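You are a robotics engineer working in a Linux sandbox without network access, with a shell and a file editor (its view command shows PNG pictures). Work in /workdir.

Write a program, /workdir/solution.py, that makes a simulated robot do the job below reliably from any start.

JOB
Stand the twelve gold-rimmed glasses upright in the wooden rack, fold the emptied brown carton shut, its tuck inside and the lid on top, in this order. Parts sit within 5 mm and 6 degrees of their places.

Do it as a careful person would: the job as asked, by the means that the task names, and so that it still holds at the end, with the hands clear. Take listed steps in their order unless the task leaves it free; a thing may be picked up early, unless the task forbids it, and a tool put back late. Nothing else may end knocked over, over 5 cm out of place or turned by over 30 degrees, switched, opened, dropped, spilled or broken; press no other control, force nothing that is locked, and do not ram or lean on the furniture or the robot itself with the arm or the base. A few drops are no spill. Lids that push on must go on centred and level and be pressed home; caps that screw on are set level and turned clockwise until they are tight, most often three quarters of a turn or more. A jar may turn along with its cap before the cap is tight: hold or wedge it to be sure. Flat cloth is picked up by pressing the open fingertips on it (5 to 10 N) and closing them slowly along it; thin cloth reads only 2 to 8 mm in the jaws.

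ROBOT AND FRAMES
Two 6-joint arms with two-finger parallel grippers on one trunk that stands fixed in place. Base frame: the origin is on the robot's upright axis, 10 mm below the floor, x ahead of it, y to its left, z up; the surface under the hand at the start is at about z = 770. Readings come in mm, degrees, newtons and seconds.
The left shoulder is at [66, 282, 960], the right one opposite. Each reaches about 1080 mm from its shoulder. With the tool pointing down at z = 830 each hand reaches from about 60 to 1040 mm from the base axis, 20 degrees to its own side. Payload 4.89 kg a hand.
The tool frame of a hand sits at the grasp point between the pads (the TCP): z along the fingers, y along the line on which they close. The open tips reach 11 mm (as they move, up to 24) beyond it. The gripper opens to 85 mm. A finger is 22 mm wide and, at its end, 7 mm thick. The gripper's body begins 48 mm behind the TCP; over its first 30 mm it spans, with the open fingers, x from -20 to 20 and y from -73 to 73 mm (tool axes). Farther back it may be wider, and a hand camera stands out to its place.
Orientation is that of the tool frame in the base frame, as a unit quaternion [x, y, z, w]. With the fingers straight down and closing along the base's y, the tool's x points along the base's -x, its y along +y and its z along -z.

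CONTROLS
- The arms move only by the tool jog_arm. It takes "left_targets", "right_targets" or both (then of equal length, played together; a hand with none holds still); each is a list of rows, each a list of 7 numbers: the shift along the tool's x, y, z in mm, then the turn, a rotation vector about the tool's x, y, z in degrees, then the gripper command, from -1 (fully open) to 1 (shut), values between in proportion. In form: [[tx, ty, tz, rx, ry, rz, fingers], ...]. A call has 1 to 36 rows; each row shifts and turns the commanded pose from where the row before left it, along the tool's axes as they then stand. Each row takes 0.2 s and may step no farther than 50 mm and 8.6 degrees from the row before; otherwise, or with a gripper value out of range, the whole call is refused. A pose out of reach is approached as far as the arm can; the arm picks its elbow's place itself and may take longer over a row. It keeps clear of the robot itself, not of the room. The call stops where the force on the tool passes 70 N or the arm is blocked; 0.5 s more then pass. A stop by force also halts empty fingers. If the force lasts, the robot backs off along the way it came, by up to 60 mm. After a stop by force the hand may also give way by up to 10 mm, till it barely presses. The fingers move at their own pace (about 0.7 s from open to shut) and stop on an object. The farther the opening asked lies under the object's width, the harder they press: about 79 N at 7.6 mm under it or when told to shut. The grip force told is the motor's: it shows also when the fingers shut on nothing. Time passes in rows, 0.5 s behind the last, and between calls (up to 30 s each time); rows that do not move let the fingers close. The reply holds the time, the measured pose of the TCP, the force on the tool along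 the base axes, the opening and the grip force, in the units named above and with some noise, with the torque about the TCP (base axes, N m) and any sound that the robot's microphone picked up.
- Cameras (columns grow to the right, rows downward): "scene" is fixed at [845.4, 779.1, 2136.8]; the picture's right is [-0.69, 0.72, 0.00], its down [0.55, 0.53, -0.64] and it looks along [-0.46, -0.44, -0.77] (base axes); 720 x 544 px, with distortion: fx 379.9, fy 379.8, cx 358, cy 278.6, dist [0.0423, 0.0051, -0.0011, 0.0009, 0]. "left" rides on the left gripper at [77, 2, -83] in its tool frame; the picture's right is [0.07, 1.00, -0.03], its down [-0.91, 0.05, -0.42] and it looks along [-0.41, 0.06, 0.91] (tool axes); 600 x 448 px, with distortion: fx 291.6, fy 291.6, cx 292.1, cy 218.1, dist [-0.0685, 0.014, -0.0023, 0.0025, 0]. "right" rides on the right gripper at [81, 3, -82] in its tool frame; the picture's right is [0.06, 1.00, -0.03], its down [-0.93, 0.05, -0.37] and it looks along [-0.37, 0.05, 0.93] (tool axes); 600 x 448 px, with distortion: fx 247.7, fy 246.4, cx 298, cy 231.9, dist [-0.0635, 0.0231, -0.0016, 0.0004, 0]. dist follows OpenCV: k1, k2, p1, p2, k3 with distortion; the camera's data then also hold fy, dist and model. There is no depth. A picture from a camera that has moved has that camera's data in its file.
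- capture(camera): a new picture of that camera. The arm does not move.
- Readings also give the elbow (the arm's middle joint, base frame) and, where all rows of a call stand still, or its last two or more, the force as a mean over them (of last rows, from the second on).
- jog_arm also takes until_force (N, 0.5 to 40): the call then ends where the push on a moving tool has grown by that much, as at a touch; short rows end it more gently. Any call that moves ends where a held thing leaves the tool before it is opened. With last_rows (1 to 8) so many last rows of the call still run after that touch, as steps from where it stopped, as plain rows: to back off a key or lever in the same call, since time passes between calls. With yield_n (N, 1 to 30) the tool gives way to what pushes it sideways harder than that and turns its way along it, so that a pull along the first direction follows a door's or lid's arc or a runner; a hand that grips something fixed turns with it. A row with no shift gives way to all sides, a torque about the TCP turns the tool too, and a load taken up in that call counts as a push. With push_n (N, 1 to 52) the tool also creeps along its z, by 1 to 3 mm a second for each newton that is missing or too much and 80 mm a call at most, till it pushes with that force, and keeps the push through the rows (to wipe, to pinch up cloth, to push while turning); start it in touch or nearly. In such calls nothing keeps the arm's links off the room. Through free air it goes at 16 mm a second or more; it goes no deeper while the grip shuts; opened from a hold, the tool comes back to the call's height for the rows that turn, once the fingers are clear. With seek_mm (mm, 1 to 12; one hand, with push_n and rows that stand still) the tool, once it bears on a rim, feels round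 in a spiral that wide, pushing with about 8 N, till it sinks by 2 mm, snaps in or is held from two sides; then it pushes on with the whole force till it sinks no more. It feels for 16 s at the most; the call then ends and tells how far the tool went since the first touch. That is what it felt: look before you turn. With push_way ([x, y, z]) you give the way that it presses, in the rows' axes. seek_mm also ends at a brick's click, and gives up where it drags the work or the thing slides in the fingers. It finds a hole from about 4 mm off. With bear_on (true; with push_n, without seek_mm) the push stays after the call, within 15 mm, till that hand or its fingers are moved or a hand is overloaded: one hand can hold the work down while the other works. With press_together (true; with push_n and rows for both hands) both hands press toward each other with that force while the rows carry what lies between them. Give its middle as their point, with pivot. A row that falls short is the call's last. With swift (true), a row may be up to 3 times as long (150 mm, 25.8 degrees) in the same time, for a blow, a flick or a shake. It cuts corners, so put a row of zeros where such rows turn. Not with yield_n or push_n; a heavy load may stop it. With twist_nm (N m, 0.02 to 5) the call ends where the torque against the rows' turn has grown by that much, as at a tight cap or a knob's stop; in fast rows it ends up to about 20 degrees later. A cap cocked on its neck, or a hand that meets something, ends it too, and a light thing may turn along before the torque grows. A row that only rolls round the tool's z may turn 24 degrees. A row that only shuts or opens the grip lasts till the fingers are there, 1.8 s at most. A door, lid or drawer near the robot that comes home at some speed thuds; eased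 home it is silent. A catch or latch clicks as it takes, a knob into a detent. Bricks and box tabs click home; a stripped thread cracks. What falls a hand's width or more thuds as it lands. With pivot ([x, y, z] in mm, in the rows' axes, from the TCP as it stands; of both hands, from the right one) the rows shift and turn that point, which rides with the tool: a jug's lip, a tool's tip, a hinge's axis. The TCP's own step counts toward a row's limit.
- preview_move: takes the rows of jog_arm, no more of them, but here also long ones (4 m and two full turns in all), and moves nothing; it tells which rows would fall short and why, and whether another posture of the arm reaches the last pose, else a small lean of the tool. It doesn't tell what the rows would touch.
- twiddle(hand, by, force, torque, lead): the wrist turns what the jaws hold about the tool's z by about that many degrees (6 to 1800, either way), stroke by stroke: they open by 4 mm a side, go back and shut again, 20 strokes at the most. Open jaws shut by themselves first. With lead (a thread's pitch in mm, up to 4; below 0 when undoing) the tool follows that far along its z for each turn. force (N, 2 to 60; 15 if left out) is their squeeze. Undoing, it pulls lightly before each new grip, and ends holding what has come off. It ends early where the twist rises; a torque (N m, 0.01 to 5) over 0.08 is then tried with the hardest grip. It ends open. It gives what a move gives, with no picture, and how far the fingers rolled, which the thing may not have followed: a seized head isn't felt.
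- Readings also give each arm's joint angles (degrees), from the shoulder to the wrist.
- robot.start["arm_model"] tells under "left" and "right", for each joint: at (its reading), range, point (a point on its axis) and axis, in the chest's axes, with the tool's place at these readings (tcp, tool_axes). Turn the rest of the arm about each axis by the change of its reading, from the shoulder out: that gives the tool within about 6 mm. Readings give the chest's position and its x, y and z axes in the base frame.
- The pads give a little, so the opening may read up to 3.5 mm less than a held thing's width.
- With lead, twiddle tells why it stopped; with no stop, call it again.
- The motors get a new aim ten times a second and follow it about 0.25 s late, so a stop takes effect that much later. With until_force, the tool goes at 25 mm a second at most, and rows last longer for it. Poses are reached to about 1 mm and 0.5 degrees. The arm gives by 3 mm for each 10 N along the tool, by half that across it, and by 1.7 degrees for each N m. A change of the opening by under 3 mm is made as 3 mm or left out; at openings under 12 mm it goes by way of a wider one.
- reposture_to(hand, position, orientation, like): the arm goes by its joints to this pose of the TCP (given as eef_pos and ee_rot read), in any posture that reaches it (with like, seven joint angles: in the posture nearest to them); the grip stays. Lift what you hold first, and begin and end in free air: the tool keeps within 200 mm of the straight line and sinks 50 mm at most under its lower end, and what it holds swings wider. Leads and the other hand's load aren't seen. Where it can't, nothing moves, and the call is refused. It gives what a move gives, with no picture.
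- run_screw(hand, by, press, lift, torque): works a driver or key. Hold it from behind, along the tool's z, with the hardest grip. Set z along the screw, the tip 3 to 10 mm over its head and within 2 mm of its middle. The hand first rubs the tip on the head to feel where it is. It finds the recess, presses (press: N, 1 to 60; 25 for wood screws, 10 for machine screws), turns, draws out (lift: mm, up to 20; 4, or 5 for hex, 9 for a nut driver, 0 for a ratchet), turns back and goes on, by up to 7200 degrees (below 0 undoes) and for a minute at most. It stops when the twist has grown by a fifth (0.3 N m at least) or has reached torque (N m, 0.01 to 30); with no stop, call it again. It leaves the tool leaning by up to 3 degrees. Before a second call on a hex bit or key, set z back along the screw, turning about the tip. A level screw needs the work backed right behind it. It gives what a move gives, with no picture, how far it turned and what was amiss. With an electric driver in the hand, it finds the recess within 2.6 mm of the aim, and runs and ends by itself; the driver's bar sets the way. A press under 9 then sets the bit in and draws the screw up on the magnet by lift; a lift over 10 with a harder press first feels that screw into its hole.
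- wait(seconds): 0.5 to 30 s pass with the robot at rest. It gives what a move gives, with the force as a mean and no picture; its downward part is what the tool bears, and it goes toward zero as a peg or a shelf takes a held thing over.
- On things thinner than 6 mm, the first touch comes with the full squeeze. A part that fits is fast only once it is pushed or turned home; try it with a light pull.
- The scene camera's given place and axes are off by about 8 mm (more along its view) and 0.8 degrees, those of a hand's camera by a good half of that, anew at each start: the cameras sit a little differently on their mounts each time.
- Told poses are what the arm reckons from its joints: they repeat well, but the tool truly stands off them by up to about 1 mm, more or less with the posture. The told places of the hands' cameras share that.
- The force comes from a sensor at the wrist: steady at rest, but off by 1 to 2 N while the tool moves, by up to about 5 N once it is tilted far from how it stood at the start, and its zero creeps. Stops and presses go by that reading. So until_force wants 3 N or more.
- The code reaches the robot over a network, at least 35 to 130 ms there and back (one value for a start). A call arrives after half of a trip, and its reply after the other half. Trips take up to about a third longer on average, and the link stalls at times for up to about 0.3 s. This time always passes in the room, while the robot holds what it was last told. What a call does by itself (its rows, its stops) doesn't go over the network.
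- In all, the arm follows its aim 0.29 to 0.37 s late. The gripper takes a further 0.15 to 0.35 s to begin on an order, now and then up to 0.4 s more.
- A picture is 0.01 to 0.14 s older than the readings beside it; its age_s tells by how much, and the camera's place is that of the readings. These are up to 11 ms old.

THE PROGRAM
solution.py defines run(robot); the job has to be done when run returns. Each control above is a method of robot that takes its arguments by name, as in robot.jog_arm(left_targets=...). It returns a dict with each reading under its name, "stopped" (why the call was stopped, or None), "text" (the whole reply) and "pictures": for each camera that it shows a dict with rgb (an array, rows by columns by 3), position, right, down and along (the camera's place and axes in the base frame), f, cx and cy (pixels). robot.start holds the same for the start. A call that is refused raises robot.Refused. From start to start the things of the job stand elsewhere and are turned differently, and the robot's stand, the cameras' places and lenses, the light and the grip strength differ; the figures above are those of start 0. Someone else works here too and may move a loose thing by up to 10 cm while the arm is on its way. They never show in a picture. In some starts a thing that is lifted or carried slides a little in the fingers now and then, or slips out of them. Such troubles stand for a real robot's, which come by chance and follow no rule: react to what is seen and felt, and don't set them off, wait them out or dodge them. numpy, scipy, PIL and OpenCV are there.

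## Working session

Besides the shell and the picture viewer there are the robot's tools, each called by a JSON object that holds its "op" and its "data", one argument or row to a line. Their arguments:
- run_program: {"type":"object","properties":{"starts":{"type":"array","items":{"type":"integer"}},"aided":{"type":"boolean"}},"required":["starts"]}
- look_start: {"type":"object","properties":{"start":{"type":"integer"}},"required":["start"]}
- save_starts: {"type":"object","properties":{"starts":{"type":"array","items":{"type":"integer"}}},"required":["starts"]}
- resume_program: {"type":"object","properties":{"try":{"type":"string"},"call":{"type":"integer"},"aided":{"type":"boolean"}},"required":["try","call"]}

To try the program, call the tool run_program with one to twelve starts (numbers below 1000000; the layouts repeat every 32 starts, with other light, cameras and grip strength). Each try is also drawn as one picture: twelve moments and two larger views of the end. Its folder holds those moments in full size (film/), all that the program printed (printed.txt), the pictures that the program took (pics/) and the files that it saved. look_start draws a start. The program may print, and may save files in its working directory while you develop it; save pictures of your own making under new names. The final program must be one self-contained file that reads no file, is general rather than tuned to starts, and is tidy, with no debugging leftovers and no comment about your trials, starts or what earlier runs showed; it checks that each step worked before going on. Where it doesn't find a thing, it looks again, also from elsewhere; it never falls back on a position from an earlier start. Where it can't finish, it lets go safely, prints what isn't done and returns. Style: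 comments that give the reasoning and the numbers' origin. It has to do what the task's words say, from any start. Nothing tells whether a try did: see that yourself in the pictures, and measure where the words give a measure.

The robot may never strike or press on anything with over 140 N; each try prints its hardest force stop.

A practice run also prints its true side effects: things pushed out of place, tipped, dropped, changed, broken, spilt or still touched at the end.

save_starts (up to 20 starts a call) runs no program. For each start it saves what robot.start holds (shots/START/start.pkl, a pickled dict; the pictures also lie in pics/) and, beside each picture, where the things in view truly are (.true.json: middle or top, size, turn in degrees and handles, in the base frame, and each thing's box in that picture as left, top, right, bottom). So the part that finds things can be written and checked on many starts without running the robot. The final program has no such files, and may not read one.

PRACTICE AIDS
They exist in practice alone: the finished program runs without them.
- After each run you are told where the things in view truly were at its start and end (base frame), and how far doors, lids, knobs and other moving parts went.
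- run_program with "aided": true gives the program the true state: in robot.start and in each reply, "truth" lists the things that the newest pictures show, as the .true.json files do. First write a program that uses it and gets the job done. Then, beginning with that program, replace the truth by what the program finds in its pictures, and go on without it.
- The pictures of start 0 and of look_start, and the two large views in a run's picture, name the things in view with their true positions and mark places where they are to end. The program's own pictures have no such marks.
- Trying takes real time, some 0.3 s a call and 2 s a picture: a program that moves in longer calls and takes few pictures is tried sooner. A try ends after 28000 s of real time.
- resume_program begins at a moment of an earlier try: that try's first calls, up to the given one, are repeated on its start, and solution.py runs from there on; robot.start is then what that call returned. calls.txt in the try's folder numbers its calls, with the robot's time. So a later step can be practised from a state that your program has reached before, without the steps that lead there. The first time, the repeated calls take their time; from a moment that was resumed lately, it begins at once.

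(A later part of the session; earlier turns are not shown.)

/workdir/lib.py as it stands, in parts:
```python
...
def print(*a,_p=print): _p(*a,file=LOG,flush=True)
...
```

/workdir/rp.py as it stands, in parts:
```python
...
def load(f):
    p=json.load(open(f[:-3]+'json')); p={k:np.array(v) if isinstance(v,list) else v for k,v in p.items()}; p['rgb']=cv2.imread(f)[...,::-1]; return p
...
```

View /workdir/v/a.png

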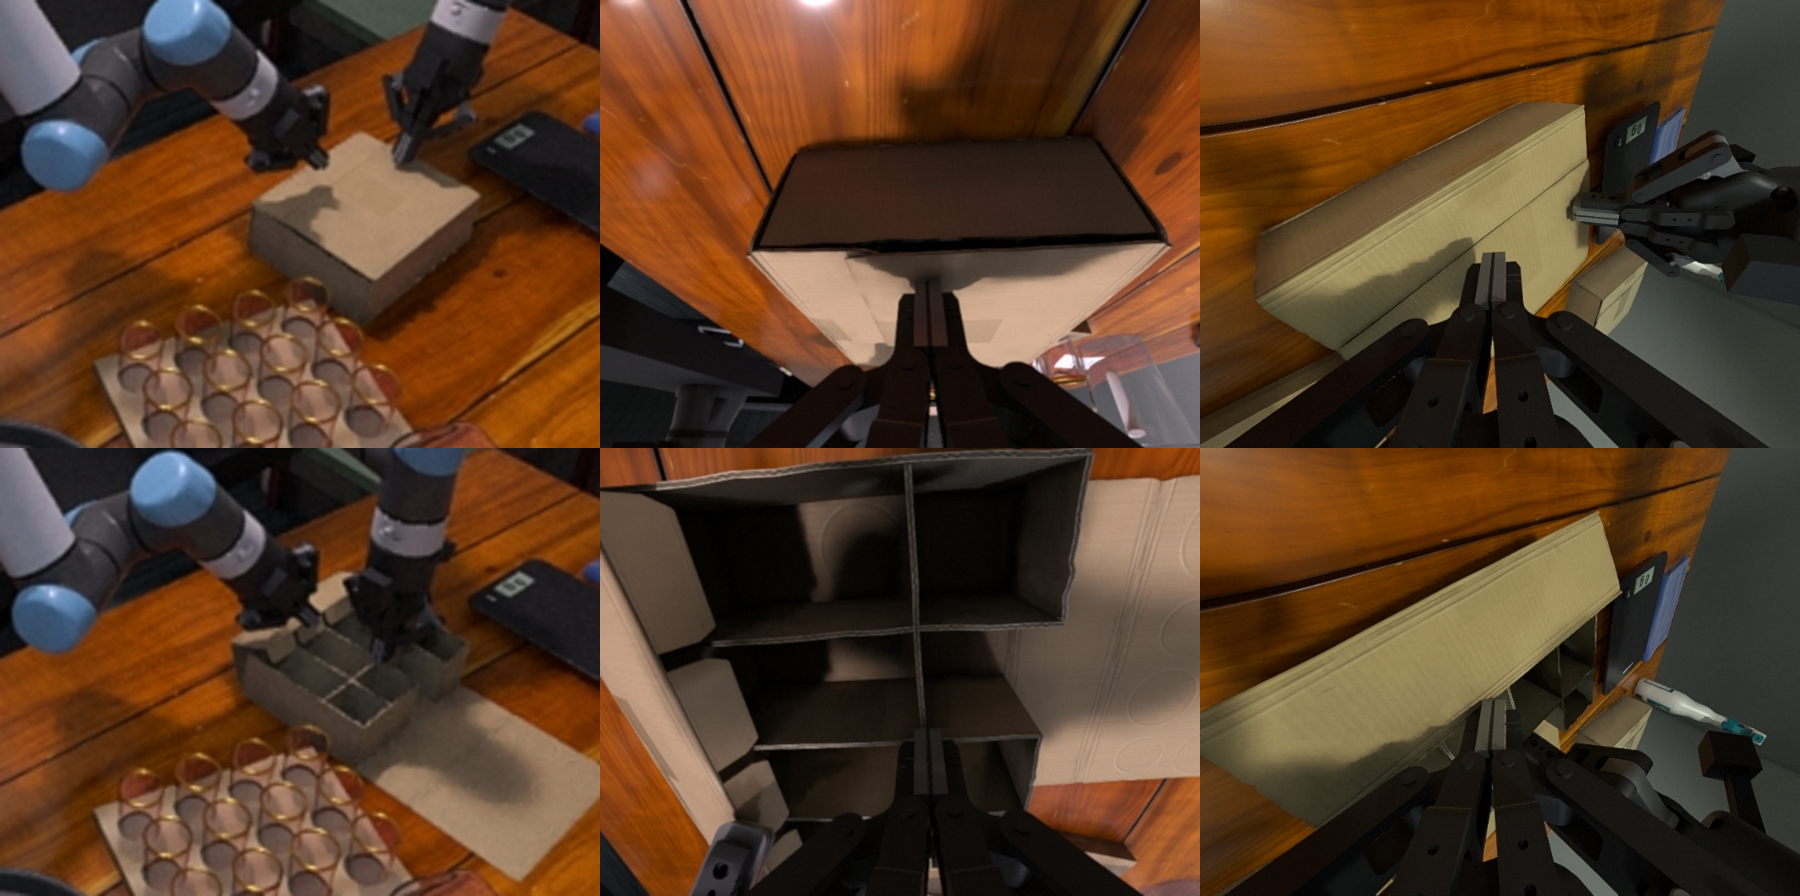

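```bash
cd /workdir && ls && cat src/g_carton.py
```

```text
build.py
dev.py
dv.py
e1.py
e10.py
e11.py
e12.py
e13.py
e14.py
e15.py
e16.py
e17.py
e18.py
e19.py
e2.py
e20.py
e21.py
e22.py
e23.py
e24.py
e25.py
e26.py
e27.py
e28.py
e29.py
e3.py
e30.py
e31.py
e32.py
e33.py
e34.py
e35.py
e36.py
e37.py
e38.py
e39.py
e4.py
e40.py
e5.py
e6.py
e7.py
e8.py
e8b.py
e9.py
ed.py
fallback0.py
gl.sh
hd.py
hp.py
kin.py
l2.sh
lg.sh
lib.py
mc.py
off.py
p1.txt
pics
pre.py
pv.py
rp.py
runs
shots
solution.py
src
src_070
src_084
src_104
src_106
src_108
src_112
src_120
src_124
src_old
st.py
st233
start0
summ.py
t1.py
t10.py
t11.py
t12.py
t13.py
t14.py
t15.py
t16.py
t17.py
t18.py
t19.py
t2.py
t20.py
t21.py
t3.py
t30.py
t31.py
t32.py
t33.py
t34.py
t35.py
t36.py
t37.py
t38.py
t39.py
t4.py
t40.py
t41.py
t42.py
t43.py
t44.py
t45.py
t46.py
t47.py
t48.py
t49.py
t5.py
t50.py
t51.py
t52.py
t53.py
t6.py
t7.py
t8.py
t9.py
three.py
tl.sh
tr.sh
up.py
v
vt.py
x1.py
x2.py
x3.py
# ---------------------------------------------------------------------------------- the carton

FRONT_CREASE, BACK_CREASE = np.array([-CARTON_HALF[0], 0, 2]), np.array([CARTON_HALF[0], 0, 2])
RAISED = 35  # The front is let go at this angle, where its spring is too weak to tip the carton.
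WIDE_OPEN = 173  # At this angle of the lid the fingertips behind it are 3 mm over the table.
LID_HOLD = 75  # The v at which the left hand holds the lid: far left, to leave room for the rack.


def ray(angle):
    """A direction square to the creases, in the carton's axes: 0 is toward the robot, 90 up."""
    return ry(angle) @ -X


class Folder:
    """Pulls and folds the carton."""

    def __init__(self, scene):
        self.scene, self.left, self.right = scene, scene.left, scene.right
        self.carton, self.size = scene.carton, scene.size

    def touching(self, tool, local, outward):
        """The pose in which the shut fingertips touch a point of a face; tool is in the carton's axes."""
        middle = tip(0) * tool[:, 2]
        foremost = np.min((FINGERTIPS @ tool.T - middle) @ outward)
        yaw = rz(self.carton.yaw)
        return self.carton.at(local) - yaw @ (middle + foremost * outward), yaw @ tool

    def pinching(self, angle, stretch=0):
        """The pose that holds the tuck's left tab square to wall and flap, these raised by an angle."""
        crease = self.carton.at(FRONT_CREASE + (FRONT_WALL + FLAP + stretch) * ray(angle) + 1.5 * CELL_WIDTH * Y)
        tool = rz(self.carton.yaw) @ ry(angle + 1) @ rz(-90) @ DOWN
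        return crease - (tip(0) + 7) * tool[:, 2], tool

    def pinch(self):
        """Takes hold of the tuck with the left hand, which also bends it square."""
        hand, carton = self.left, self.carton
        hand.rise(self.scene.table + 170)
        self.scene.approach(hand, carton, lambda: (carton.at([-130, 50, 190]), self.pinching(0)[1], 40))
        place, tool = self.pinching(0)
        hand.to(place + 30 * Z, tool).arrive().to(place + 25 * Z, tool).to(place, step=12)
        hand.load = Load(hand, place, Z, 14, "tuck")
        if not 0.7 < hand.grip(0) < 4:  # The squeezed card reads 1.5 mm.
            raise Trouble("the fingers missed the tuck")

    def pull(self, shift):
        self.carton.place = self.carton.place + shift
        self.left.to(*self.pinching(3), step=10, swing=2).pause(2).go()

    def press(self, hand, height, part):
        """Bears on a part that should then lie at a height; under 15 N the fingers give by some 2 mm."""
        hand.bear_down(15)
        if abs(hand.lowest() + 2 - self.carton.at(height * Z)[2]) > 5:
            raise Trouble(f"the {part} does not lie flat")

    def pin(self, hand, tool, viewpoint, v):
        """Holds the carton down where two dividers cross; empty, it tips sooner than its creases bend."""
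        if not self.scene.follow(hand.to(*self.touching(tool, viewpoint, Z), 0).look(), self.carton, 15):
            raise Trouble("the carton did not stay in place")
        hand.to(*self.touching(tool, [26, v, CARTON_TOP + 30], Z)).by(-27 * self.size * Z, step=15)
        self.press(hand, CARTON_TOP, "carton")

    def propping(self, angle, clear=2):
        """The right fingertips under the front, raised by an angle; they flatten with it.

        They begin 19 mm from the flap's end and slide to 13 mm past its crease, so the wall rises first.
        """
        along = np.interp(angle, (RAISED, 75, 90, 180), (34, 10, 10, 29))
        sideways = np.interp(angle, (120, 180), (30, 38))  # At 30 the wrist passes between trunk and left arm.
        forward = np.interp(angle, (RAISED, 75, 120, 180), (46, 30, 30, 15))
        outward = ray(angle - 90)
        local = FRONT_CREASE + FRONT_WALL * ray(min(angle, 90)) + along * ray(angle) + clear * outward - 25 * Y
        return self.touching(oriented(sideways, -forward, -15), local, outward)

    def raise_front(self):
        """Lifts the front by the pinched tuck until the right hand can prop it from below."""
        left, right = self.left, self.right
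        self.pin(right, oriented(35, 0, 0), [10, -60, 180], -CELL_WIDTH)
        # Drawn taut: with 1 mm of slack wall and flap would sag by 15 degrees, and bend the tuck by half that.
        for angle, stretch in np.linspace((4, 1), (RAISED, 4), 9):
            left.to(*self.pinching(angle, stretch))
        left.go()
        place, tool = self.propping(RAISED, 13)  # A touch would bend the tuck while that is pinched.
        before = place + 50 * rz(self.carton.yaw) @ ray(RAISED)
        right.over(before, self.carton.at(155 * Z)[2], tool).arrive().to(before, tool).to(place, tool, step=15).go()
        left.release()
        left.by(-35 * left.tool[:, 2], step=12).go()

    def fold_flap(self):
        right = self.right
        self.pin(self.left, rz(-90) @ DOWN, [0, 50, 180], 0)
        for angle in np.linspace(RAISED, 180, 108):
            right.to(*self.propping(angle))
        self.press(right, FLAP_TOP, "flap")

    def behind_lid(self, angle):
        """The left fingertips behind the lid, near its end, when it is raised by an angle.

        The open back stands anywhere from half up to flat. This path starts behind the flat one,
        stands the lid up, and then folds the wall with it, so it gathers the back wherever it is.
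        """
        wall = min(angle, 90)
        # A low lid's edge would jam under the fingers' sloping backs, so they meet it with their flat sides.
        tool = oriented(np.interp(angle, (20, 70), (-25, 0)), 0, np.interp(angle, (30, 80), (-90, -155)))
        length, below = (np.interp(angle, (100, 130), ends) for ends in ((LID, LID - 2), (27, 14)))
        local = BACK_CREASE + BACK_WALL * ray(90 + wall) + length * ray(angle) - below * ray(wall) + LID_HOLD * Y
        return self.touching(tool, local, ray(wall + 90))

    def fold_lid(self):
        left, carton = self.left, self.carton
        clear = carton.at(200 * Z)[2] + 30
        place, tool = self.behind_lid(WIDE_OPEN)
        back = rz(carton.yaw) @ X
        left.rise(clear).arrive().over(place - 40 * back, clear, tool).to(place + 10 * back + 100 * Z, step=25)
        if left.feel(-100 * Z, force=6, step=5):
            raise Trouble("something is in the way behind the lid")
        for angle in np.linspace(WIDE_OPEN, 2, 108):
            left.to(*self.behind_lid(angle))
        self.press(left, LID_TOP, "lid")
        self.right.by(40 * Z, step=10)
        for twist in (0, 25, -25):
            tool = rz(carton.yaw) @ oriented(25, 0, twist)
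            view = self.right.look_at(carton.at([0, -20, LID_TOP]), 290, tool)
            found = self.scene.sight(view, ShutCarton(carton.place, carton.yaw, carton.size), 6)
            if found and agreement(view, found, found.front, reach=5) > 0.5:
                carton.place, carton.yaw = found.place, found.yaw
                return
        raise Trouble("the flap did not stay under the lid")

    def stays_shut(self):
        """Whether the front's top edge still shows in its place, on the strip that the rack leaves free."""
        shut = ShutCarton(self.carton.place, self.carton.yaw, self.size)
        strip = shut.front & (shut.points[:, 1] > LID_HOLD - 20)
        views = [self.left.look_at(shut.at([-60, LID_HOLD, LID_TOP]), 260, rz(shut.yaw) @ oriented(-15, 0, twist))
                 for twist in (0, -25)]
        self.left.park().go()
        return any(agreement(view, shut, strip, reach=5) > 0.5 for view in views)
```

```bash
cd /workdir && cat src/h_job.py && cat src/a_head.py && cat build.py
```

```text
# ------------------------------------------------------------------------------------- the job

MIDDLE = [(1, 1), (1, 2)]  # The wall between these pockets is the rack's only handle.


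class Job:
    """The steps in their order. Each takes up from the state that is known, so it can follow a recovery."""

    def __init__(self, link):
        self.link, self.left, self.right = link, link.left, link.right
        self.scene = Scene(link)
        self.glasses = self.folder = self.fold_before = None
        self.shut = False  # Folded, and held so by the left hand or the rack.
        self.holding_lid = self.weighted = False

    def find(self):
        scene = self.scene
        scene.survey()
        glasses = Glasses(scene)
        glasses.sort()
        shares = tuple(zip((self.left, self.right), glasses.shares(len(glasses.upright))))
        shift = self.nearer(lambda shift: all(hand.spare(at_height(glasses.seated(seat), glasses.clear()) + shift) > 0
                                              for hand, seats in shares for seat in seats))
        scene.home = Rack(scene.rack.place + shift, scene.rack.yaw, scene.size)
        # Folding needs room: the right wrist from the jug behind the rack, the left hand behind the
        # lid, where only the place that the lid has left is sure to be free.
        self.fold_before = min(scene.rack.place[0] - 40, scene.carton.place[0] - 130)
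        self.glasses, self.folder = glasses, Folder(scene)

    def nearer(self, enough):
        """The shortest shift toward the robot, along the carton's side, that is enough."""
        for distance in range(0, 330, 10):
            shift = distance * rz(self.scene.carton.yaw) @ -X
            if enough(shift):
                break
        return shift

    def beside_rack(self, limit):
        """The shift sideways, up to a limit, that leaves 20 mm between the carton's track and the rack."""
        carton = self.scene.carton
        room = -(carton.local(self.scene.rack.corners())[:, 1].max() + CARTON_HALF[1]) * carton.size
        return np.clip(20 - room, -limit, limit) * rz(carton.yaw) @ Y

    def take_rack(self):
        """Grips the rack with the right hand; glasses in its middle pockets wait on the table meanwhile."""
        scene, glasses, hand, rack = self.scene, self.glasses, self.right, self.scene.rack
        hand.rise(glasses.clear())
        for seat in sorted(glasses.racked & set(MIDDLE)):
            view = scene.approach(hand, rack, lambda: (glasses.seated(seat) + 75 * Z, rz(rack.yaw) @ DOWN, 3))
            glasses.racked.remove(seat)
            glasses.take_from_inside(hand, view, glasses.seated(seat))
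            glasses.loose.append(glasses.put_down(hand))
        gap = 44 * rack.size
        scene.approach(hand, rack, lambda: (rack.at(140 * Z), rz(rack.yaw) @ DOWN, gap))
        hand.to(rack.at(RACK_TOP * Z) + (tip(gap) + 70) * Z, rz(rack.yaw) @ DOWN)
        if not hand.feel(-65 * Z, step=10):
            hand.feel(-22 * Z, step=2)
        if abs(hand.place[2] - tip(gap) - rack.at((RACK_TOP - POCKET_DEPTH) * Z)[2]) > 4:
            raise Trouble("the fingers did not get into the rack's pockets")
        if abs(hand.by(2 * Z).grip(0) - 23.6 * rack.size) > 4:  # The wall's width at the pads' edges.
            hand.grip(gap)
            raise Trouble("the fingers missed the rack")
        hand.load = Load(hand, rack.place, Z, gap, "rack")

    def set_rack(self, goal):
        """Lowers the held rack to a place, until some 12 N show that it rests there, and lets go."""
        hand, rack = self.right, self.scene.rack
        tool = rz(goal.yaw) @ DOWN
        place = goal.place - tool @ hand.load.point
        hand.to(at_height(place, hand.place[2]), tool, step=10, swing=4).arrive()
        touched = hand.feel(place - 10 * Z - hand.place, force=12, step=2)
        # Heights by touch are good to 4 mm; the rack may also have slid down the 8 mm by which it is held.
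        if not touched or not -4 < hand.place[2] - place[2] < 12:
            raise Trouble("the rack did not come to rest")
        hand.release()
        hand.rise(goal.place[2] + 140, step=15).go()
        rack.place, rack.yaw = goal.place.copy(), goal.yaw

    def draw_near(self, points):
        """Pulls the carton until the left hand can lift a glass at some points of it; returns whether it had to."""
        carton, height = self.scene.carton, self.glasses.clear() - 5

        def enough(shift):
            return all(self.left.spare(at_height(carton.at(point), height) + shift) > 0 for point in points)

        if self.shut or enough(0):
            return False
        self.folder.pinch()
        self.folder.pull(self.nearer(enough) - 10 * X + self.beside_rack(40))
        self.left.to(*self.folder.pinching(0)).release()
        self.scene.locate(self.left, carton, DOWN)
        return True

    def rack_stray(self):
        """Works on a loose glass. One that lies too far back on the carton first rides nearer with it."""
        glasses, carton = self.glasses, self.scene.carton
        rim, axis = glasses.loose[-1]
        local = carton.local(rim + glasses.way_clear(rim, axis))
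        if abs(local[1]) < CARTON_HALF[1] and self.draw_near([local + 50 * X]):  # Its foot may point away.
            glasses.loose.pop()
            glasses.look_for_one(self.left, carton.at(local))
            self.left.park().go()
        else:
            glasses.rack_loose()

    def bring_in_reach(self):
        scene, glasses = self.scene, self.glasses
        self.draw_near([cell(seat) for seat in glasses.upright + glasses.upturned])
        if scene.moved(scene.rack, scene.home) > 9 and not self.weighted:
            self.left.park().go()
            self.take_rack()
            self.right.by(8 * Z, step=2)
            self.set_rack(scene.home)
            self.right.park().go()

    def unpack(self):
        glasses = self.glasses
        for _ in range(len(SEATS) - len(glasses.racked) + 5):  # A stray glass may have to be shifted first.
            if glasses.missing():
                raise Trouble("a glass was not found")
            if len(glasses.racked) == len(SEATS):
                return
            if glasses.loose:
                self.rack_stray()
                continue
            self.bring_in_reach()
            if glasses.upright:
                glasses.rack_upright()
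            else:
                glasses.rack_upturned()
        raise Trouble("a glass could not be got hold of")

    def rack_on_lid(self):
        """The rack as it is to stand: across the carton, 10 mm beside the left hand's fingers."""
        carton = self.scene.carton
        place = carton.at([-20, LID_HOLD - RACK_HALF[0] - 20 / carton.size, LID_TOP])
        return Rack(place, carton.yaw + 90, carton.size)

    def fold(self):
        carton, folder = self.scene.carton, self.folder

        def enough(shift):
            shift = shift + self.beside_rack(120)
            poses = ((self.right, self.rack_on_lid().at([0, -31, 150]), DOWN),
                     (self.left, *folder.pinching(RAISED)), (self.left, *folder.behind_lid(WIDE_OPEN)))
            return carton.place[0] + shift[0] < self.fold_before and all(
                hand.spare(place + shift, tool) > (0 if hand is self.right else 30) for hand, place, tool in poses)

        folder.pinch()
        # The right hand only gets under a front that doesn't point left, so the pull also turns it.
        carton.yaw = max(carton.yaw, 0)
        folder.pull(self.nearer(enough) + self.beside_rack(120))
        folder.raise_front()
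        folder.fold_flap()
        folder.fold_lid()
        self.shut = self.holding_lid = True

    def weigh_down(self):
        """Stands the rack on the lid. It turns 80 mm nearer, clear of the jug, and comes in from the side."""
        hand, carton, goal = self.right, self.scene.carton, self.rack_on_lid()
        self.take_rack()
        hand.by(12 * Z, step=3).rise(goal.place[2] + hand.load.point[2] + 22, step=8)
        hand.by(80 * rz(carton.yaw) @ -X, step=10).to(hand.place, rz(goal.yaw) @ DOWN, swing=4)
        hand.to(carton.at(carton.local(hand.place) * [1, 0, 1] + carton.local(goal.place) * Y), step=10)
        self.set_rack(goal)
        self.weighted = True

    def leave_lid(self):
        way = rz(self.scene.carton.yaw)
        self.holding_lid = False
        self.left.by(way @ [0, 10, 20], step=4).by(way @ [0, 70, 40]).park().go()

    def work(self):
        if not self.glasses:
            self.find()
        glasses = self.glasses
        if not self.shut:
            self.unpack()
            self.fold()
        if not self.weighted:
            self.weigh_down()
        if self.holding_lid:
            while glasses.loose and glasses.loose[-1][1][2] > STANDING:
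                glasses.rack_loose()
            self.leave_lid()
        self.unpack()
        glasses.count_racked()
        if glasses.missing():
            raise Trouble("not all glasses stand in the rack")
        self.shut = self.folder.stays_shut()

    def free(self, hand):
        """Puts down what a hand holds and takes it out of the way."""
        hand.rows = []
        hand.settle()
        if hand.holds() and hand.load.name == "glass":
            self.glasses.put_down(hand)
        elif hand.holds() and hand.load.name == "rack":
            hand.by(8 * Z, step=2)
            self.set_rack(self.scene.home)
        else:
            if hand.load:
                hand.release()
            with contextlib.suppress(OutOfReach):
                hand.by(-40 * hand.tool[:, 2], step=10).go()
        hand.park().go()

    def free_hands(self):
        """Frees both hands, an empty one first; one that holds the lid stays."""
        hands = [self.right] if self.holding_lid else [self.right, self.left]
        hemmed_in = []
        for hand in sorted(hands, key=lambda hand: (hand.holds(), hand is not self.link.moved_last)):
            try:
                self.free(hand)
            except Trouble:
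                hemmed_in.append(hand)
        for hand in hemmed_in:  # The other arm has made way by now.
            self.free(hand)

    def recover(self):
        """Frees the hands and finds out anew where everything is, beginning where a glass was last."""
        scene, glasses = self.scene, self.glasses
        last = self.link.moved_last.measured()[0]
        self.free_hands()
        if not glasses:
            return
        glasses.loose = []
        glasses.count_racked()
        if not self.shut:
            scene.locate(self.left, scene.carton, DOWN)
            while glasses.missing() > 0 and glasses.search_cells():
                pass
            self.left.park().go()
        for area in (last, scene.yard()[0], *scene.carton.at(np.outer((-40, 190, -260), X)), scene.home.at(-60 * Y)):
            hand = self.left if area[1] > 0 and not self.holding_lid else self.right
            if glasses.missing() > 0:
                while glasses.look_for_one(hand, area) and glasses.missing() > 0:
                    pass
                hand.park().go()
        if glasses.missing():
            raise Trouble("a glass was not found")
        glasses.loose.sort(key=lambda glass: scene.rack.covers(glass[0]))  # Those that may block a pocket come next.

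    def undone(self):
        """What is left of the job, in words."""
        left = len(SEATS) - (len(self.glasses.racked) if self.glasses else 0)
        parts = [f"{left} of the glasses are not in the rack"] if left else []
        return parts if self.shut and self.weighted else parts + ["the carton is not shut"]

    def give_up(self):
        """Clears the hands. What can't be put away is lowered onto whatever is below it."""
        if self.holding_lid:
            with contextlib.suppress(Trouble):
                self.free(self.right)
            with contextlib.suppress(Trouble):
                self.leave_lid()
        with contextlib.suppress(Trouble):
            self.free_hands()
        for hand in (self.left, self.right):
            with contextlib.suppress(Trouble):
                if hand.holds() and hand.feel((self.scene.table - hand.place[2]) * Z, force=12):
                    hand.release()
                    hand.by(45 * Z, step=15).park().go()


def run(robot):
    """Does the job; after a trouble it takes stock and goes on, unless it is the fourth at the same stage."""
    job = Job(Link(robot))
    stages = []
    while True:
        try:
            if stages:
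                job.recover()
            job.work()
            break
        except Trouble as trouble:
            print("Trouble:", trouble)
            stages.append(job.undone())
            if stages.count(stages[-1]) == 4:
                job.give_up()
                break
    print("Not done: " + "; ".join(job.undone()) if job.undone() else "Done.")
"""Stands twelve shot glasses from their carton in the rack, then folds the carton shut.

1. The hand cameras find rack and carton by their outlines; several views give their size, the
   table's height and how each camera sits on its mount.
2. The left hand racks the upright glasses, holding them from inside. It hands the upturned ones
   to the right hand, which turns them over.
3. Both hands fold the carton: front wall and flap with the tuck inside, then the lid on top.
4. The card has no catch and springs open when let go, so the rack is stood on the lid as a weight.

Units are mm, degrees and newtons. A thing's own axes are u (away from the robot), v (to the left)
and w (up from what it stands on). Its measures are those at size 1, taken from camera views and by
touch; the size that is found, the same for all three kinds of things, scales them.
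"""
import contextlib
import copy
import itertools
import re

import cv2
import numpy as np
from scipy import fft
from scipy.ndimage import gaussian_filter1d
from scipy.optimize import least_squares
from scipy.spatial.distance import cdist
from scipy.spatial.transform import Rotation

X, Y, Z = np.eye(3)
DOWN = np.diag([-1.0, 1, -1])  # Fingers down, closing along the base's y.
TABLE = 770  # As told, to within 2 cm: it only starts the search.


class Trouble(Exception):
    """A step has not worked."""


class OutOfReach(Trouble):
    """The arm has fallen short of a pose."""


def unit(v):
    v = np.asarray(v, float)
    return v / np.linalg.norm(v, axis=-1, keepdims=True)


def apart(a, b):
    """The distance between two points, seen from above."""
    return np.hypot(a[0] - b[0], a[1] - b[1])


def at_height(point, z):
    return np.array([point[0], point[1], z])


def turn(vector):
    return Rotation.from_rotvec(vector, degrees=True).as_matrix()


def ry(angle):
    return turn(angle * Y)


def rz(angle):
    return turn(angle * Z)


def around(count, axis=Z):
    """Points on the unit circle round an axis."""
    first = unit(np.cross(axis, [0.8, 0.36, 0.48]))  # Any direction along which no axis lies.
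    a = np.linspace(0, 2 * np.pi, count, endpoint=False)[:, None]
    return np.cos(a) * first + np.sin(a) * np.cross(axis, first)


def tip(gap):
    """How far the fingertips reach past the TCP: 11 mm open, 24 mm shut, on 57.5 mm links."""
    return np.sqrt(57.5**2 - (gap / 2 - 5.5) ** 2) - 33
# usage: build.py [final | dev | resume RUN CALL 'python statements using job']
import sys,glob,pickle
mode=sys.argv[1] if len(sys.argv)>1 else 'dev'
parts=sorted(glob.glob('/workdir/src/[a-y]_*.py'))+([] if mode=='final' else ['/workdir/src/z_debug.py'])
s='\n\n'.join(open(p).read() for p in parts)
if mode=='resume':
    run,call,code=sys.argv[2],int(sys.argv[3]),sys.argv[4]
    st=open(f'/workdir/runs/{run}/state{call:04d}.pkl','rb').read()
    body='\n'.join('        '+l for l in code.split('\n'))
    s+=f'\ndef run(robot):\n    job=_restore(robot,pickle.loads({st!r}),{call})\n    try:\n{body}\n    except Trouble as t: print("Trouble",t)\n'
if mode=='dev' and len(sys.argv)>2: s+='\n'+open(sys.argv[2]).read()
compile(s,'solution.py','exec'); open('/workdir/solution.py','w').write(s)
```

```bash
cd /workdir && cat src/d_hands.py && cat t53.py && cat rp.py && cat src/z_debug.py
```

```text
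# -------------------------------------------------------------------------------------- moving

# The corners of the shut fingertips, in the tool's axes.
FINGERTIPS = np.array([[i * x, j * y, z] for x, y, z in ((11, 6.5, 24), (7.5, 13.5, 18))
                       for i in (-1, 1) for j in (-1, 1)])


def angles(tool):
    """An orientation as its lean from straight down (about x and y) and its twist.

    Moves that are straight in these angles never wind the wrist past its half turn.
    """
    axis = np.cross(-Z, tool[:, 2])
    sine = np.linalg.norm(axis)
    lean = axis / max(sine, 1e-9) * np.degrees(np.arctan2(sine, -tool[2, 2]))
    twist = turn(-lean) @ tool @ DOWN.T
    return np.array([lean[0], lean[1], np.degrees(np.arctan2(twist[1, 0], twist[0, 0]))])


def oriented(lean_x, lean_y, twist):
    return turn([lean_x, lean_y, 0]) @ rz(twist) @ DOWN


def leaning(heading, lean):
    """Fingers that point down and toward a heading, with the camera on their upper side."""
    return rz(heading + 180) @ ry(lean) @ DOWN


class Load:
    """What a hand holds: a point and an axis of it in the tool's axes, and the opening that frees it.

    For a glass these are the rim's middle and the way from foot to rim.
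    """

    def __init__(self, hand, point, axis, free, name="glass"):
        place, tool = hand.measured()
        self.point, self.axis, self.free, self.name = (point - place) @ tool, axis @ tool, free, name

    def slant(self):
        """The lean of the tool at which the axis points straight down."""
        return np.degrees(np.arctan2(-self.axis[0], self.axis[2]))


class Link:
    """The robot with its latest readings and its two hands."""

    def __init__(self, robot):
        self.robot, self.reply = robot, dict(robot.start)
        self.left = Hand(self, "left", [500, 300, TABLE + 230], DOWN)
        self.right = Hand(self, "right", [420, -320, TABLE + 230], rz(-90) @ DOWN)
        self.moved_last = self.left

    def call(self, control, **arguments):
        try:
            self.reply.update(getattr(self.robot, control)(**arguments))
        except self.robot.Refused as refusal:
            raise Trouble(f"a move was refused: {refusal}") from refusal
        return self.reply


class Hand:
    """Gathers moves to poses in the base frame as rows, and plays them in as few calls as it can."""

    def __init__(self, link, side, *rest):
        self.link, self.side, self.rest = link, side, rest
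        self.sense = 1 if side == "left" else -1  # The arms mirror each other, and so do their twists.
        self.rows, self.mount, self.load = [], np.zeros(6), None
        self.gap = float(self.read("finger_gap"))
        self.settle()
        start = link.reply
        picture = start["pictures"][side]
        self.eye = (picture["position"] - self.place) @ self.tool
        self.lens = self.tool.T @ np.column_stack([picture[k] for k in ("right", "down", "along")])
        self.shoulder = np.add(start["chest position"], start["arm_model"][side]["point"][0])

    def read(self, name):
        return np.array(self.link.reply[f"{self.side}_{name}"], float)

    def measured(self):
        return self.read("eef_pos"), Rotation.from_quat(self.read("ee_rot")).as_matrix()

    def settle(self):
        """Plans on from the measured pose, which takes the arm's error out of short moves."""
        self.place, self.tool = self.measured()
        return self

    def spare(self, place, tool=DOWN):
        """By how much the arm is short of being stretched at a pose, less 12 mm to be safe.

        By the arm model, upper arm and forearm make 817 mm. The wrist lies 255 mm behind the TCP,
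        133 mm beside their plane and 100 mm from their end, square to the tool.
        """
        wrist = place - 255 * tool[:, 2] - self.shoulder
        out = np.sqrt(wrist[:2] @ wrist[:2] - 133**2)
        offset = 100 * unit([-tool[2, 2], tool[:2, 2] @ unit(wrist[:2])])
        return 817 - np.linalg.norm([out, wrist[2]] - offset) - 12

    def to(self, place, tool=None, gap=None, step=45, swing=8):
        """Adds a straight move, in rows of at most step mm and swing degrees."""
        self.gap = self.gap if gap is None else gap
        first, last = angles(self.tool), angles(self.tool if tool is None else tool)
        shift = place - self.place
        for count in itertools.count(max(1, int(np.ceil(np.linalg.norm(shift) / step)))):
            tools = [oriented(*a) for a in np.linspace(first, last, count + 1)]
            turns = Rotation.from_matrix([a.T @ b for a, b in zip(tools, tools[1:])]).as_rotvec(degrees=True)
            if np.linalg.norm(turns, axis=1).max() <= swing:
                break
        fingers = np.clip(1 - self.gap / 42.5, -1, 1)
        self.rows += [np.r_[shift @ a / count, b, fingers].tolist() for a, b in zip(tools, turns)]
        self.place, self.tool = self.place + shift, tools[-1]
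        return self

    def by(self, shift, **how):
        return self.to(self.place + shift, **how)

    def rise(self, height, **how):
        return self.by(max(height - self.place[2], 0) * Z, **how)

    def over(self, place, height, tool=None, gap=None, step=45):
        """Adds a move up to a height, and on that level to above a place."""
        return self.rise(height, step=step).to(at_height(place, height), tool, gap, step)

    def pause(self, rows=1):
        for _ in range(rows):
            self.to(self.place)
        return self

    def fingers(self, gap):
        return self.to(self.place, gap=gap)

    def park(self):
        return self.rise(TABLE + 170).to(*self.rest)

    def go(self, **options):
        """Plays the gathered rows. Returns whether a touch that was asked for ended them."""
        rows, self.rows, self.link.moved_last = self.rows, [], self
        for first in range(0, len(rows), 36):
            part = rows[first:first + 36]
            reply = self.link.call("jog_arm", **{f"{self.side}_targets": part}, **options)
            why = reply["stopped"] or ("a pose was out of reach" if "out of reach" in reply["text"] else "")
            if why:
                row = re.search(r"row (\d+)", why)
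                self.gap = 42.5 * (1 - part[min(int(row[1]), len(part)) - 1 if row else -1][6])
                self.link.left.settle()  # A stop resets what both hands were told.
                self.link.right.settle()
                if "as much as was asked" in why:
                    return True
                raise Trouble(why) if reply["stopped"] else OutOfReach(why)
        return False

    def arrive(self):
        self.go()
        return self.settle()

    def feel(self, shift, force=4, step=3):
        """Moves slowly until something is touched; returns whether it was."""
        self.go()
        return self.by(shift, step=step).go(until_force=force)

    def grip(self, gap):
        """Drives the fingers toward an opening; returns the one at which they stop."""
        self.fingers(gap).go()
        return float(self.read("finger_gap"))

    def holds(self):
        """Whether a load keeps the fingers short of the opening that they were told."""
        return self.load is not None and (self.read("finger_gap") - self.gap) * np.sign(self.load.free - self.gap) > 1

    def release(self):
        self.grip(self.load.free)
        self.load = None

    def bear_down(self, force):
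        """Presses straight down, and goes on doing so until this hand is next moved."""
        self.go()
        self.pause(6).go(push_n=force, push_way=(-Z @ self.tool).tolist(), bear_on=True)

    def lowest(self):
        """The measured height of the shut fingertips."""
        place, tool = self.measured()
        return place[2] + np.min(FINGERTIPS @ tool[2])

    def look(self):
        """Ends the gathered moves, in free air, and takes a picture once the hand is still."""
        if self.rows:
            self.pause().go()
        picture = self.link.call("capture", camera=self.side)["pictures"][self.side]
        self.settle()
        return View(picture, self.mount, self.place, self.tool, float(self.read("finger_gap")))

    def look_at(self, target, distance, tool):
        """Shows a point in the upper part of a picture, clear of the fingers, as nearly as the arm can."""
        place = target - tool @ (self.eye + distance * self.lens @ unit([0, -0.22, 1]))
        inward = unit(at_height(self.shoulder - place, 0))
        with contextlib.suppress(OutOfReach):
            self.to(place + max(20 - self.spare(place, tool), 0) * inward, tool).pause().go()
        return self.look()
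from rp import *
import os
r,j=begin('120_start233'); s=j.scene
s.home=Rack(s.rack.place,s.rack.yaw,s.size); s.carton.place[:2]=[537,127]; s.carton.yaw=1.0
j.folder=Folder(s); j.shut=j.holding_lid=True; j.left.gap=0; j.right.gap=43.0
plain=lambda o:{k:v for k,v in vars(o).items() if not isinstance(v,(Hand,Link,Scene,Thing,Glasses,Folder,Load))}
os.makedirs('st233',exist_ok=True)
pickle.dump({n:plain(o) for n,o in dict(job=j,scene=s,left=j.left,right=j.right,rack=s.rack,carton=s.carton,home=s.home,glasses=j.glasses,folder=j.folder).items()},open('st233/state0432.pkl','wb'))
# offline replay of a final run's pictures
import glob,json,pickle,cv2,numpy as np
from scipy.spatial.transform import Rotation
exec('\n\n'.join(open(p).read() for p in sorted(glob.glob('/workdir/src/[a-y]_*.py'))))
np.set_printoptions(precision=1,suppress=True,linewidth=200)
num=lambda f:int(f.split('/')[-1].split('_')[0])
def load(f):
    p=json.load(open(f[:-3]+'json')); p={k:np.array(v) if isinstance(v,list) else v for k,v in p.items()}; p['rgb']=cv2.imread(f)[...,::-1]; return p
class Fake:
    class Refused(Exception): pass
    def __init__(s,run):
        s.start=pickle.load(open(f"/workdir/shots/{run.split('start')[1]}/start.pkl",'rb'))
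        s.files=sorted(glob.glob(f'/workdir/runs/{run}/pics/*.png'),key=num)[3:]; s.k=0; s.gap=85
    def seek(s,n): s.k=[num(f) for f in s.files].index(n)
    def jog_arm(s,**k): return {'stopped':None,'text':''}
    def capture(s,camera):
        f=s.files[s.k]; s.k+=1; assert camera in f,(f,camera)
        p=load(f); h=getattr(s.link,camera)
        tool=np.column_stack([p[k] for k in ('right','down','along')])@h.lens.T
        return {'pictures':{camera:p},camera+'_eef_pos':p['position']-tool@h.eye,camera+'_ee_rot':Rotation.from_matrix(tool).as_quat(),camera+'_finger_gap':s.gap}
def begin(run):
    r=Fake(run); r.link=Link(r); j=Job(r.link); j.scene.survey(); j.glasses=Glasses(j.scene); return r,j
# ---- development only
import pickle, sys, traceback, time as _time
np.set_printoptions(precision=1, suppress=True, linewidth=250)
_LOG = open('log.txt', 'w')
def log(*a): print(*a, file=_LOG, flush=True)
_N = {'call': 0, 'pic': 0, 'truth': {}, 'job': None}
def _where():
    return '<'.join(f'{f.name}' for f in traceback.extract_stack()[::-1] if f.name[0] not in '_<' and f.filename == _where.__code__.co_filename and f.name not in ('run', 'go'))[:60]
_call0 = Link.call
def _call(self, control, **kw):
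    r = _call0(self, control, **kw); _N['call'] += 1
    h = kw.get('camera') or ('left' if 'left_targets' in kw else 'right')
    if control == 'capture':
        _N['truth'] = r.get('truth', []); _N['pic'] += 1; hand = getattr(self, h, None); sc = _N['job'].scene
        pic = dict(r['pictures'][h]); pic['rgb'] = cv2.imencode('.png', pic['rgb'])[1]
        pickle.dump({'pic': pic, 'truth': r.get('truth', []), 'last': {k: v for k, v in r.items() if k not in ('pictures', 'truth')}, 'mount': hand and hand.mount.copy(),
                     'known': _N['job'].glasses and _N['job'].glasses.poses(), 'things': [t and (t.place.copy(), t.yaw, t.size) for t in (sc.rack, sc.carton)]}, open(f"cap{_N['pic']:03d}_{h}.pkl", 'wb'))
        log(f"c{_N['call']} CAP {_N['pic']} {h} {_where()}", ' '.join((f"{t['name'].split()[-2][0]}{t['name'].split()[-1]}={t['now']}" if 'now' in t else f"C{t['centre']}{t['yaw']}/{t['tilt']}".replace('.0','').replace(' ','')) for t in r.get('truth', []) if t['name'].startswith('brown')))
    elif control == 'jog_arm':
        hand = getattr(self, h)
        log(f"c{_N['call']}  {h[0]} t{r['t']:.0f} {_where()}", hand.read('eef_pos'), 'e', hand.read('eef_pos') - hand.place, 'F', hand.read('force'), 'gap', r[h + '_finger_gap'], (r['stopped'] or '')[:90], r.pop('heard', ''), 'REACH' if 'out of reach' in r['text'] else '')
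    return r
Link.call = _call
def _show(x):
    if isinstance(x, Thing): return f'{x.name}{x.place} {x.yaw:.1f} {x.size:.3f}'
    if isinstance(x, Hand): return x.side
    if isinstance(x, (float, np.floating)): return f'{x:.2f}'
    if isinstance(x, (tuple, list)) and len(x) < 13: return '(' + ' '.join(map(_show, x)) + ')'
    return str(x) if isinstance(x, (np.ndarray, int, bool, np.bool_, type(None))) and np.size(x) < 13 else '.'
def _spy(f, name, out):
    def _w(*a, **k):
        r = f(*a, **k); log('    ' + name, out(r, *a, **k)); return r
    return _w
refine = _spy(refine, 'fit', lambda r, v, t, **k: f'{_show(t)} q{r:.2f} seen{v.sees(t.edges()[0]).mean():.2f}')
adjust = _spy(adjust, 'adjust', lambda r, s, a, b, m: f'{r:.2f} n{len(s)} {_show(a)} {_show(b)} {m} {[round(agreement(v, t), 2) for v, t, _ in s]}'.replace('np.float64', ''))
find_rim = _spy(find_rim, 'rim', lambda r, v, c, s, sp, axis=Z, **k: f'{_where()[:24]} at {c} off {r[0] - c} tilt {np.degrees(r[1] - axis)} q{r[2]:.2f}')
find_glass = _spy(find_glass, 'glass', lambda r, v, *a: f"n{len(v)} {r[0][:3]} {r[0][3:] * 100} q{r[1]:.2f} true " + str(min(((round(np.linalg.norm(t['centre'] - r[0][:3])), t['tilt']) for t in _N['truth'] if 'shot' in t['name']), default=0)))
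Hand.lowest = _spy(Hand.lowest, 'lowest', lambda r, h: f"{(r - _N['job'].scene.table) / _N['job'].scene.size:.1f}")
_init0 = Job.__init__
def _init(self, link): _N['job'] = self; _init0(self, link)
Job.__init__ = _init
def _plain(o): return {k: v for k, v in vars(o).items() if not isinstance(v, (Hand, Link, Scene, Thing, Glasses, Folder, Load))}
def _state():
    j = _N['job']; s = j.scene
    return {n: _plain(o) for n, o in dict(job=j, scene=s, left=j.left, right=j.right, rack=s.rack, carton=s.carton, home=s.home, glasses=j.glasses, folder=j.folder).items()}
def _mark(cls, name):
    f = getattr(cls, name)
    def _w(self, *a, **k):
        log(f"== {name} {_show(a)} after call {_N['call']}")
        pickle.dump(_state(), open(f"state{_N['call']:04d}.pkl", 'wb'))
        try: return f(self, *a, **k)
        except Trouble as t: log('!! TROUBLE', name, repr(t)); raise
    setattr(cls, name, _w)
for _c, _ns in ((Job, 'fold weigh_down take_rack recover'), (Glasses, 'rack_upright rack_upturned rack_loose'), (Folder, 'raise_front fold_flap fold_lid')):
    for _n in _ns.split(): _mark(_c, _n)
def watch():
    g0 = Hand.go
    def go(s, **k):
        had = bool(s.rows); r = g0(s, **k)
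        if had and watch.on: s.link.call("capture", camera="right"); s.link.call("capture", camera="left")
        return r
    Hand.go = go; watch.on = True
def _restore(robot, state, call):
    start = dict(robot.start); start['pictures'] = {h: robot.capture(camera=h)['pictures'][h] for h in ('left', 'right')}
    start['arm_model'] = {'left': {'point': [[60, 420, 0]]}, 'right': {'point': [[60, -420, 0]]}}; start.setdefault('chest position', [0, 0, 960])
    class _R:
        def __getattr__(s, n): return start if n == 'start' else getattr(robot, n)
    j = Job(Link(_R())); s = j.scene; s.rack = Rack(Z, 0, 1); s.home = Rack(Z, 0, 1); vars(s.home).update(copy.deepcopy(state.get('home', state['rack']))); s.carton = Carton(Z, 0, 1); _N['call'] = call + 2
    for n, o in dict(job=j, scene=s, left=j.left, right=j.right, rack=s.rack, carton=s.carton).items(): vars(o).update(state[n])
    j.glasses, j.folder = Glasses(s), Folder(s); vars(j.glasses).update(state['glasses']); vars(j.folder).update(state['folder'])
    j.left.rows = []; j.right.rows = []; j.left.settle(); j.right.settle()
    return j
```

```bash
cd /workdir && cat runs/125_start244/printed.txt | cut -c1-200 && sed -n 360,470p runs/125_start244/calls.txt | cut -c1-140; cat /tmp/peek.py; cat ed.py
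```

```text
Trouble: stopped in row 5 (left hand): the held thing left the tool; the commanded pose is now the measured one
Trouble: stopped in row 7 (left hand): the held thing left the tool; the commanded pose is now the measured one
Trouble: the lid does not lie flat
Trouble: the flap does not lie flat
Trouble: the flap does not lie flat
Trouble: the flap does not lie flat
Not done: the carton is not shut
360 770.2 s jog_arm
361 773.7 s jog_arm
362 773.7 s capture
363 775.4 s jog_arm
364 777.3 s jog_arm
365 779.8 s jog_arm
366 782.2 s jog_arm
367 784.1 s jog_arm
368 785.3 s jog_arm
369 786.6 s jog_arm
370 788.4 s jog_arm
371 788.5 s capture
372 790.2 s jog_arm
373 792.0 s jog_arm
374 799.9 s jog_arm
375 807.8 s jog_arm
376 815.6 s jog_arm
377 817.5 s jog_arm
378 818.9 s jog_arm
379 822.8 s jog_arm
380 827.4 s jog_arm
381 835.3 s jog_arm
382 843.2 s jog_arm
383 851.0 s jog_arm
384 852.9 s jog_arm
385 854.5 s jog_arm
386 857.8 s jog_arm
387 859.2 s jog_arm
388 862.5 s jog_arm
389 864.8 s jog_arm
390 864.8 s capture
391 867.6 s jog_arm
392 867.6 s capture
393 871.6 s jog_arm
394 873.6 s jog_arm
395 873.7 s capture
396 875.6 s jog_arm
397 879.1 s jog_arm
398 879.2 s capture
399 880.7 s jog_arm
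400 883.5 s jog_arm
401 885.0 s jog_arm
402 888.4 s jog_arm
403 888.5 s capture
404 890.2 s jog_arm
405 892.1 s jog_arm
406 894.5 s jog_arm
407 897.8 s jog_arm
408 900.5 s jog_arm
409 901.8 s jog_arm
410 903.0 s jog_arm
411 904.9 s jog_arm
412 904.9 s capture
413 906.6 s jog_arm
414 908.5 s jog_arm
415 916.4 s jog_arm
416 924.3 s jog_arm
417 932.1 s jog_arm
418 934.0 s jog_arm
419 935.6 s jog_arm
420 939.0 s jog_arm
421 940.5 s jog_arm
422 943.9 s jog_arm
423 946.2 s jog_arm
424 946.3 s capture
425 949.1 s jog_arm
426 949.1 s capture
427 953.0 s jog_arm
428 955.1 s jog_arm
429 955.1 s capture
430 957.1 s jog_arm
431 960.6 s jog_arm
432 960.7 s capture
433 962.2 s jog_arm
434 965.2 s jog_arm
435 966.7 s jog_arm
436 970.1 s jog_arm
437 970.2 s capture
438 971.8 s jog_arm
439 973.7 s jog_arm
440 976.1 s jog_arm
441 979.4 s jog_arm
442 982.1 s jog_arm
443 983.4 s jog_arm
444 984.6 s jog_arm
445 986.5 s jog_arm
446 986.5 s capture
447 988.3 s jog_arm
448 990.1 s jog_arm
449 998.0 s jog_arm
450 1005.9 s jog_arm
451 1013.7 s jog_arm
452 1015.6 s jog_arm
453 1017.0 s jog_arm
454 1021.2 s jog_arm
455 1022.7 s jog_arm
456 1026.2 s jog_arm
457 1028.5 s jog_arm
458 1028.6 s capture
459 1031.4 s jog_arm
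460 1031.5 s capture
461 1035.4 s jog_arm
462 1037.5 s jog_arm
463 1037.5 s capture
464 1039.5 s jog_arm
465 1042.9 s jog_arm
466 1043.0 s capture
467 1044.5 s jog_arm
468 1047.6 s jog_arm
469 1049.0 s jog_arm
470 1052.5 s jog_arm
def run(robot):
    s = robot.start
    for h in ("left", "right"):
        print(h, [s[h + "_" + k] for k in ("eef_pos", "ee_rot", "force", "finger_gap")])
    print(s["text"][-300:])
    T = {}
    for c in ("scene", "left", "right"):
        T.update({t['name']: t for t in robot.capture(camera=c)["truth"] if 'brown' in t['name']})
    for n, t in T.items(): print(n, t['centre'], t.get('now'), t.get('yaw'), t.get('tilt'), t.get('foot_top_z'))
def sub(f,*pairs):
    import glob
    p=glob.glob(f'/workdir/src/{f}_*.py')[0]; s=open(p).read()
    for a,b in zip(pairs[::2],pairs[1::2]):
        assert a in s,(f,a[:70]); s=s.replace(a,b)
    open(p,'w').write(s)
```

```bash
cd /workdir && python3 - <<'E'
import json,glob
f=sorted(glob.glob('shots/244/**/*.true.json',recursive=True))
print(f)
for t in json.load(open([x for x in f if 'scene' in x][0])):
    if 'shot' not in t['name']: print(t)
E
ls runs/125_start244; grep -n "FLAP\b\|FLAP =\|LID\b\|FRONT_WALL\|CARTON_" src/b_models.py | head -20
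```

```text
['shots/244/pics/000_left.true.json', 'shots/244/pics/000_right.true.json', 'shots/244/pics/000_scene.true.json']
calls.txt
film
film.png
pics
printed.txt
solution.py
6:CARTON_HALF, CARTON_TOP, CELL_WIDTH = (81.5, 103.6), 65.3, 51.3
7:FRONT_WALL, FLAP, BACK_WALL, LID = 66.0, 53.0, 68.0, 124.0  # From crease to crease.
18:    return np.array([52.8 * (seat[0] - 1), CELL_WIDTH * (seat[1] - 1.5), CARTON_TOP])
78:    parts = [stroke((-79, CELL_WIDTH * k), (79, CELL_WIDTH * k), CARTON_TOP) for k in range(-2, 3)]
80:        parts += [stroke((u, CELL_WIDTH * (j - 2)), (u, CELL_WIDTH * (j - 1)), CARTON_TOP) for j in columns]
90:    name, half, top, ridged = "carton", CARTON_HALF, CARTON_TOP, True
95:    name, half, top, ridged = "shut carton", CARTON_HALF, (FLAP_TOP + LID_TOP) / 2, FalseTraceback (most recent call last):
  File "<stdin>", line 5, in <module>
TypeError: string indices must be integers, not 'str'
```

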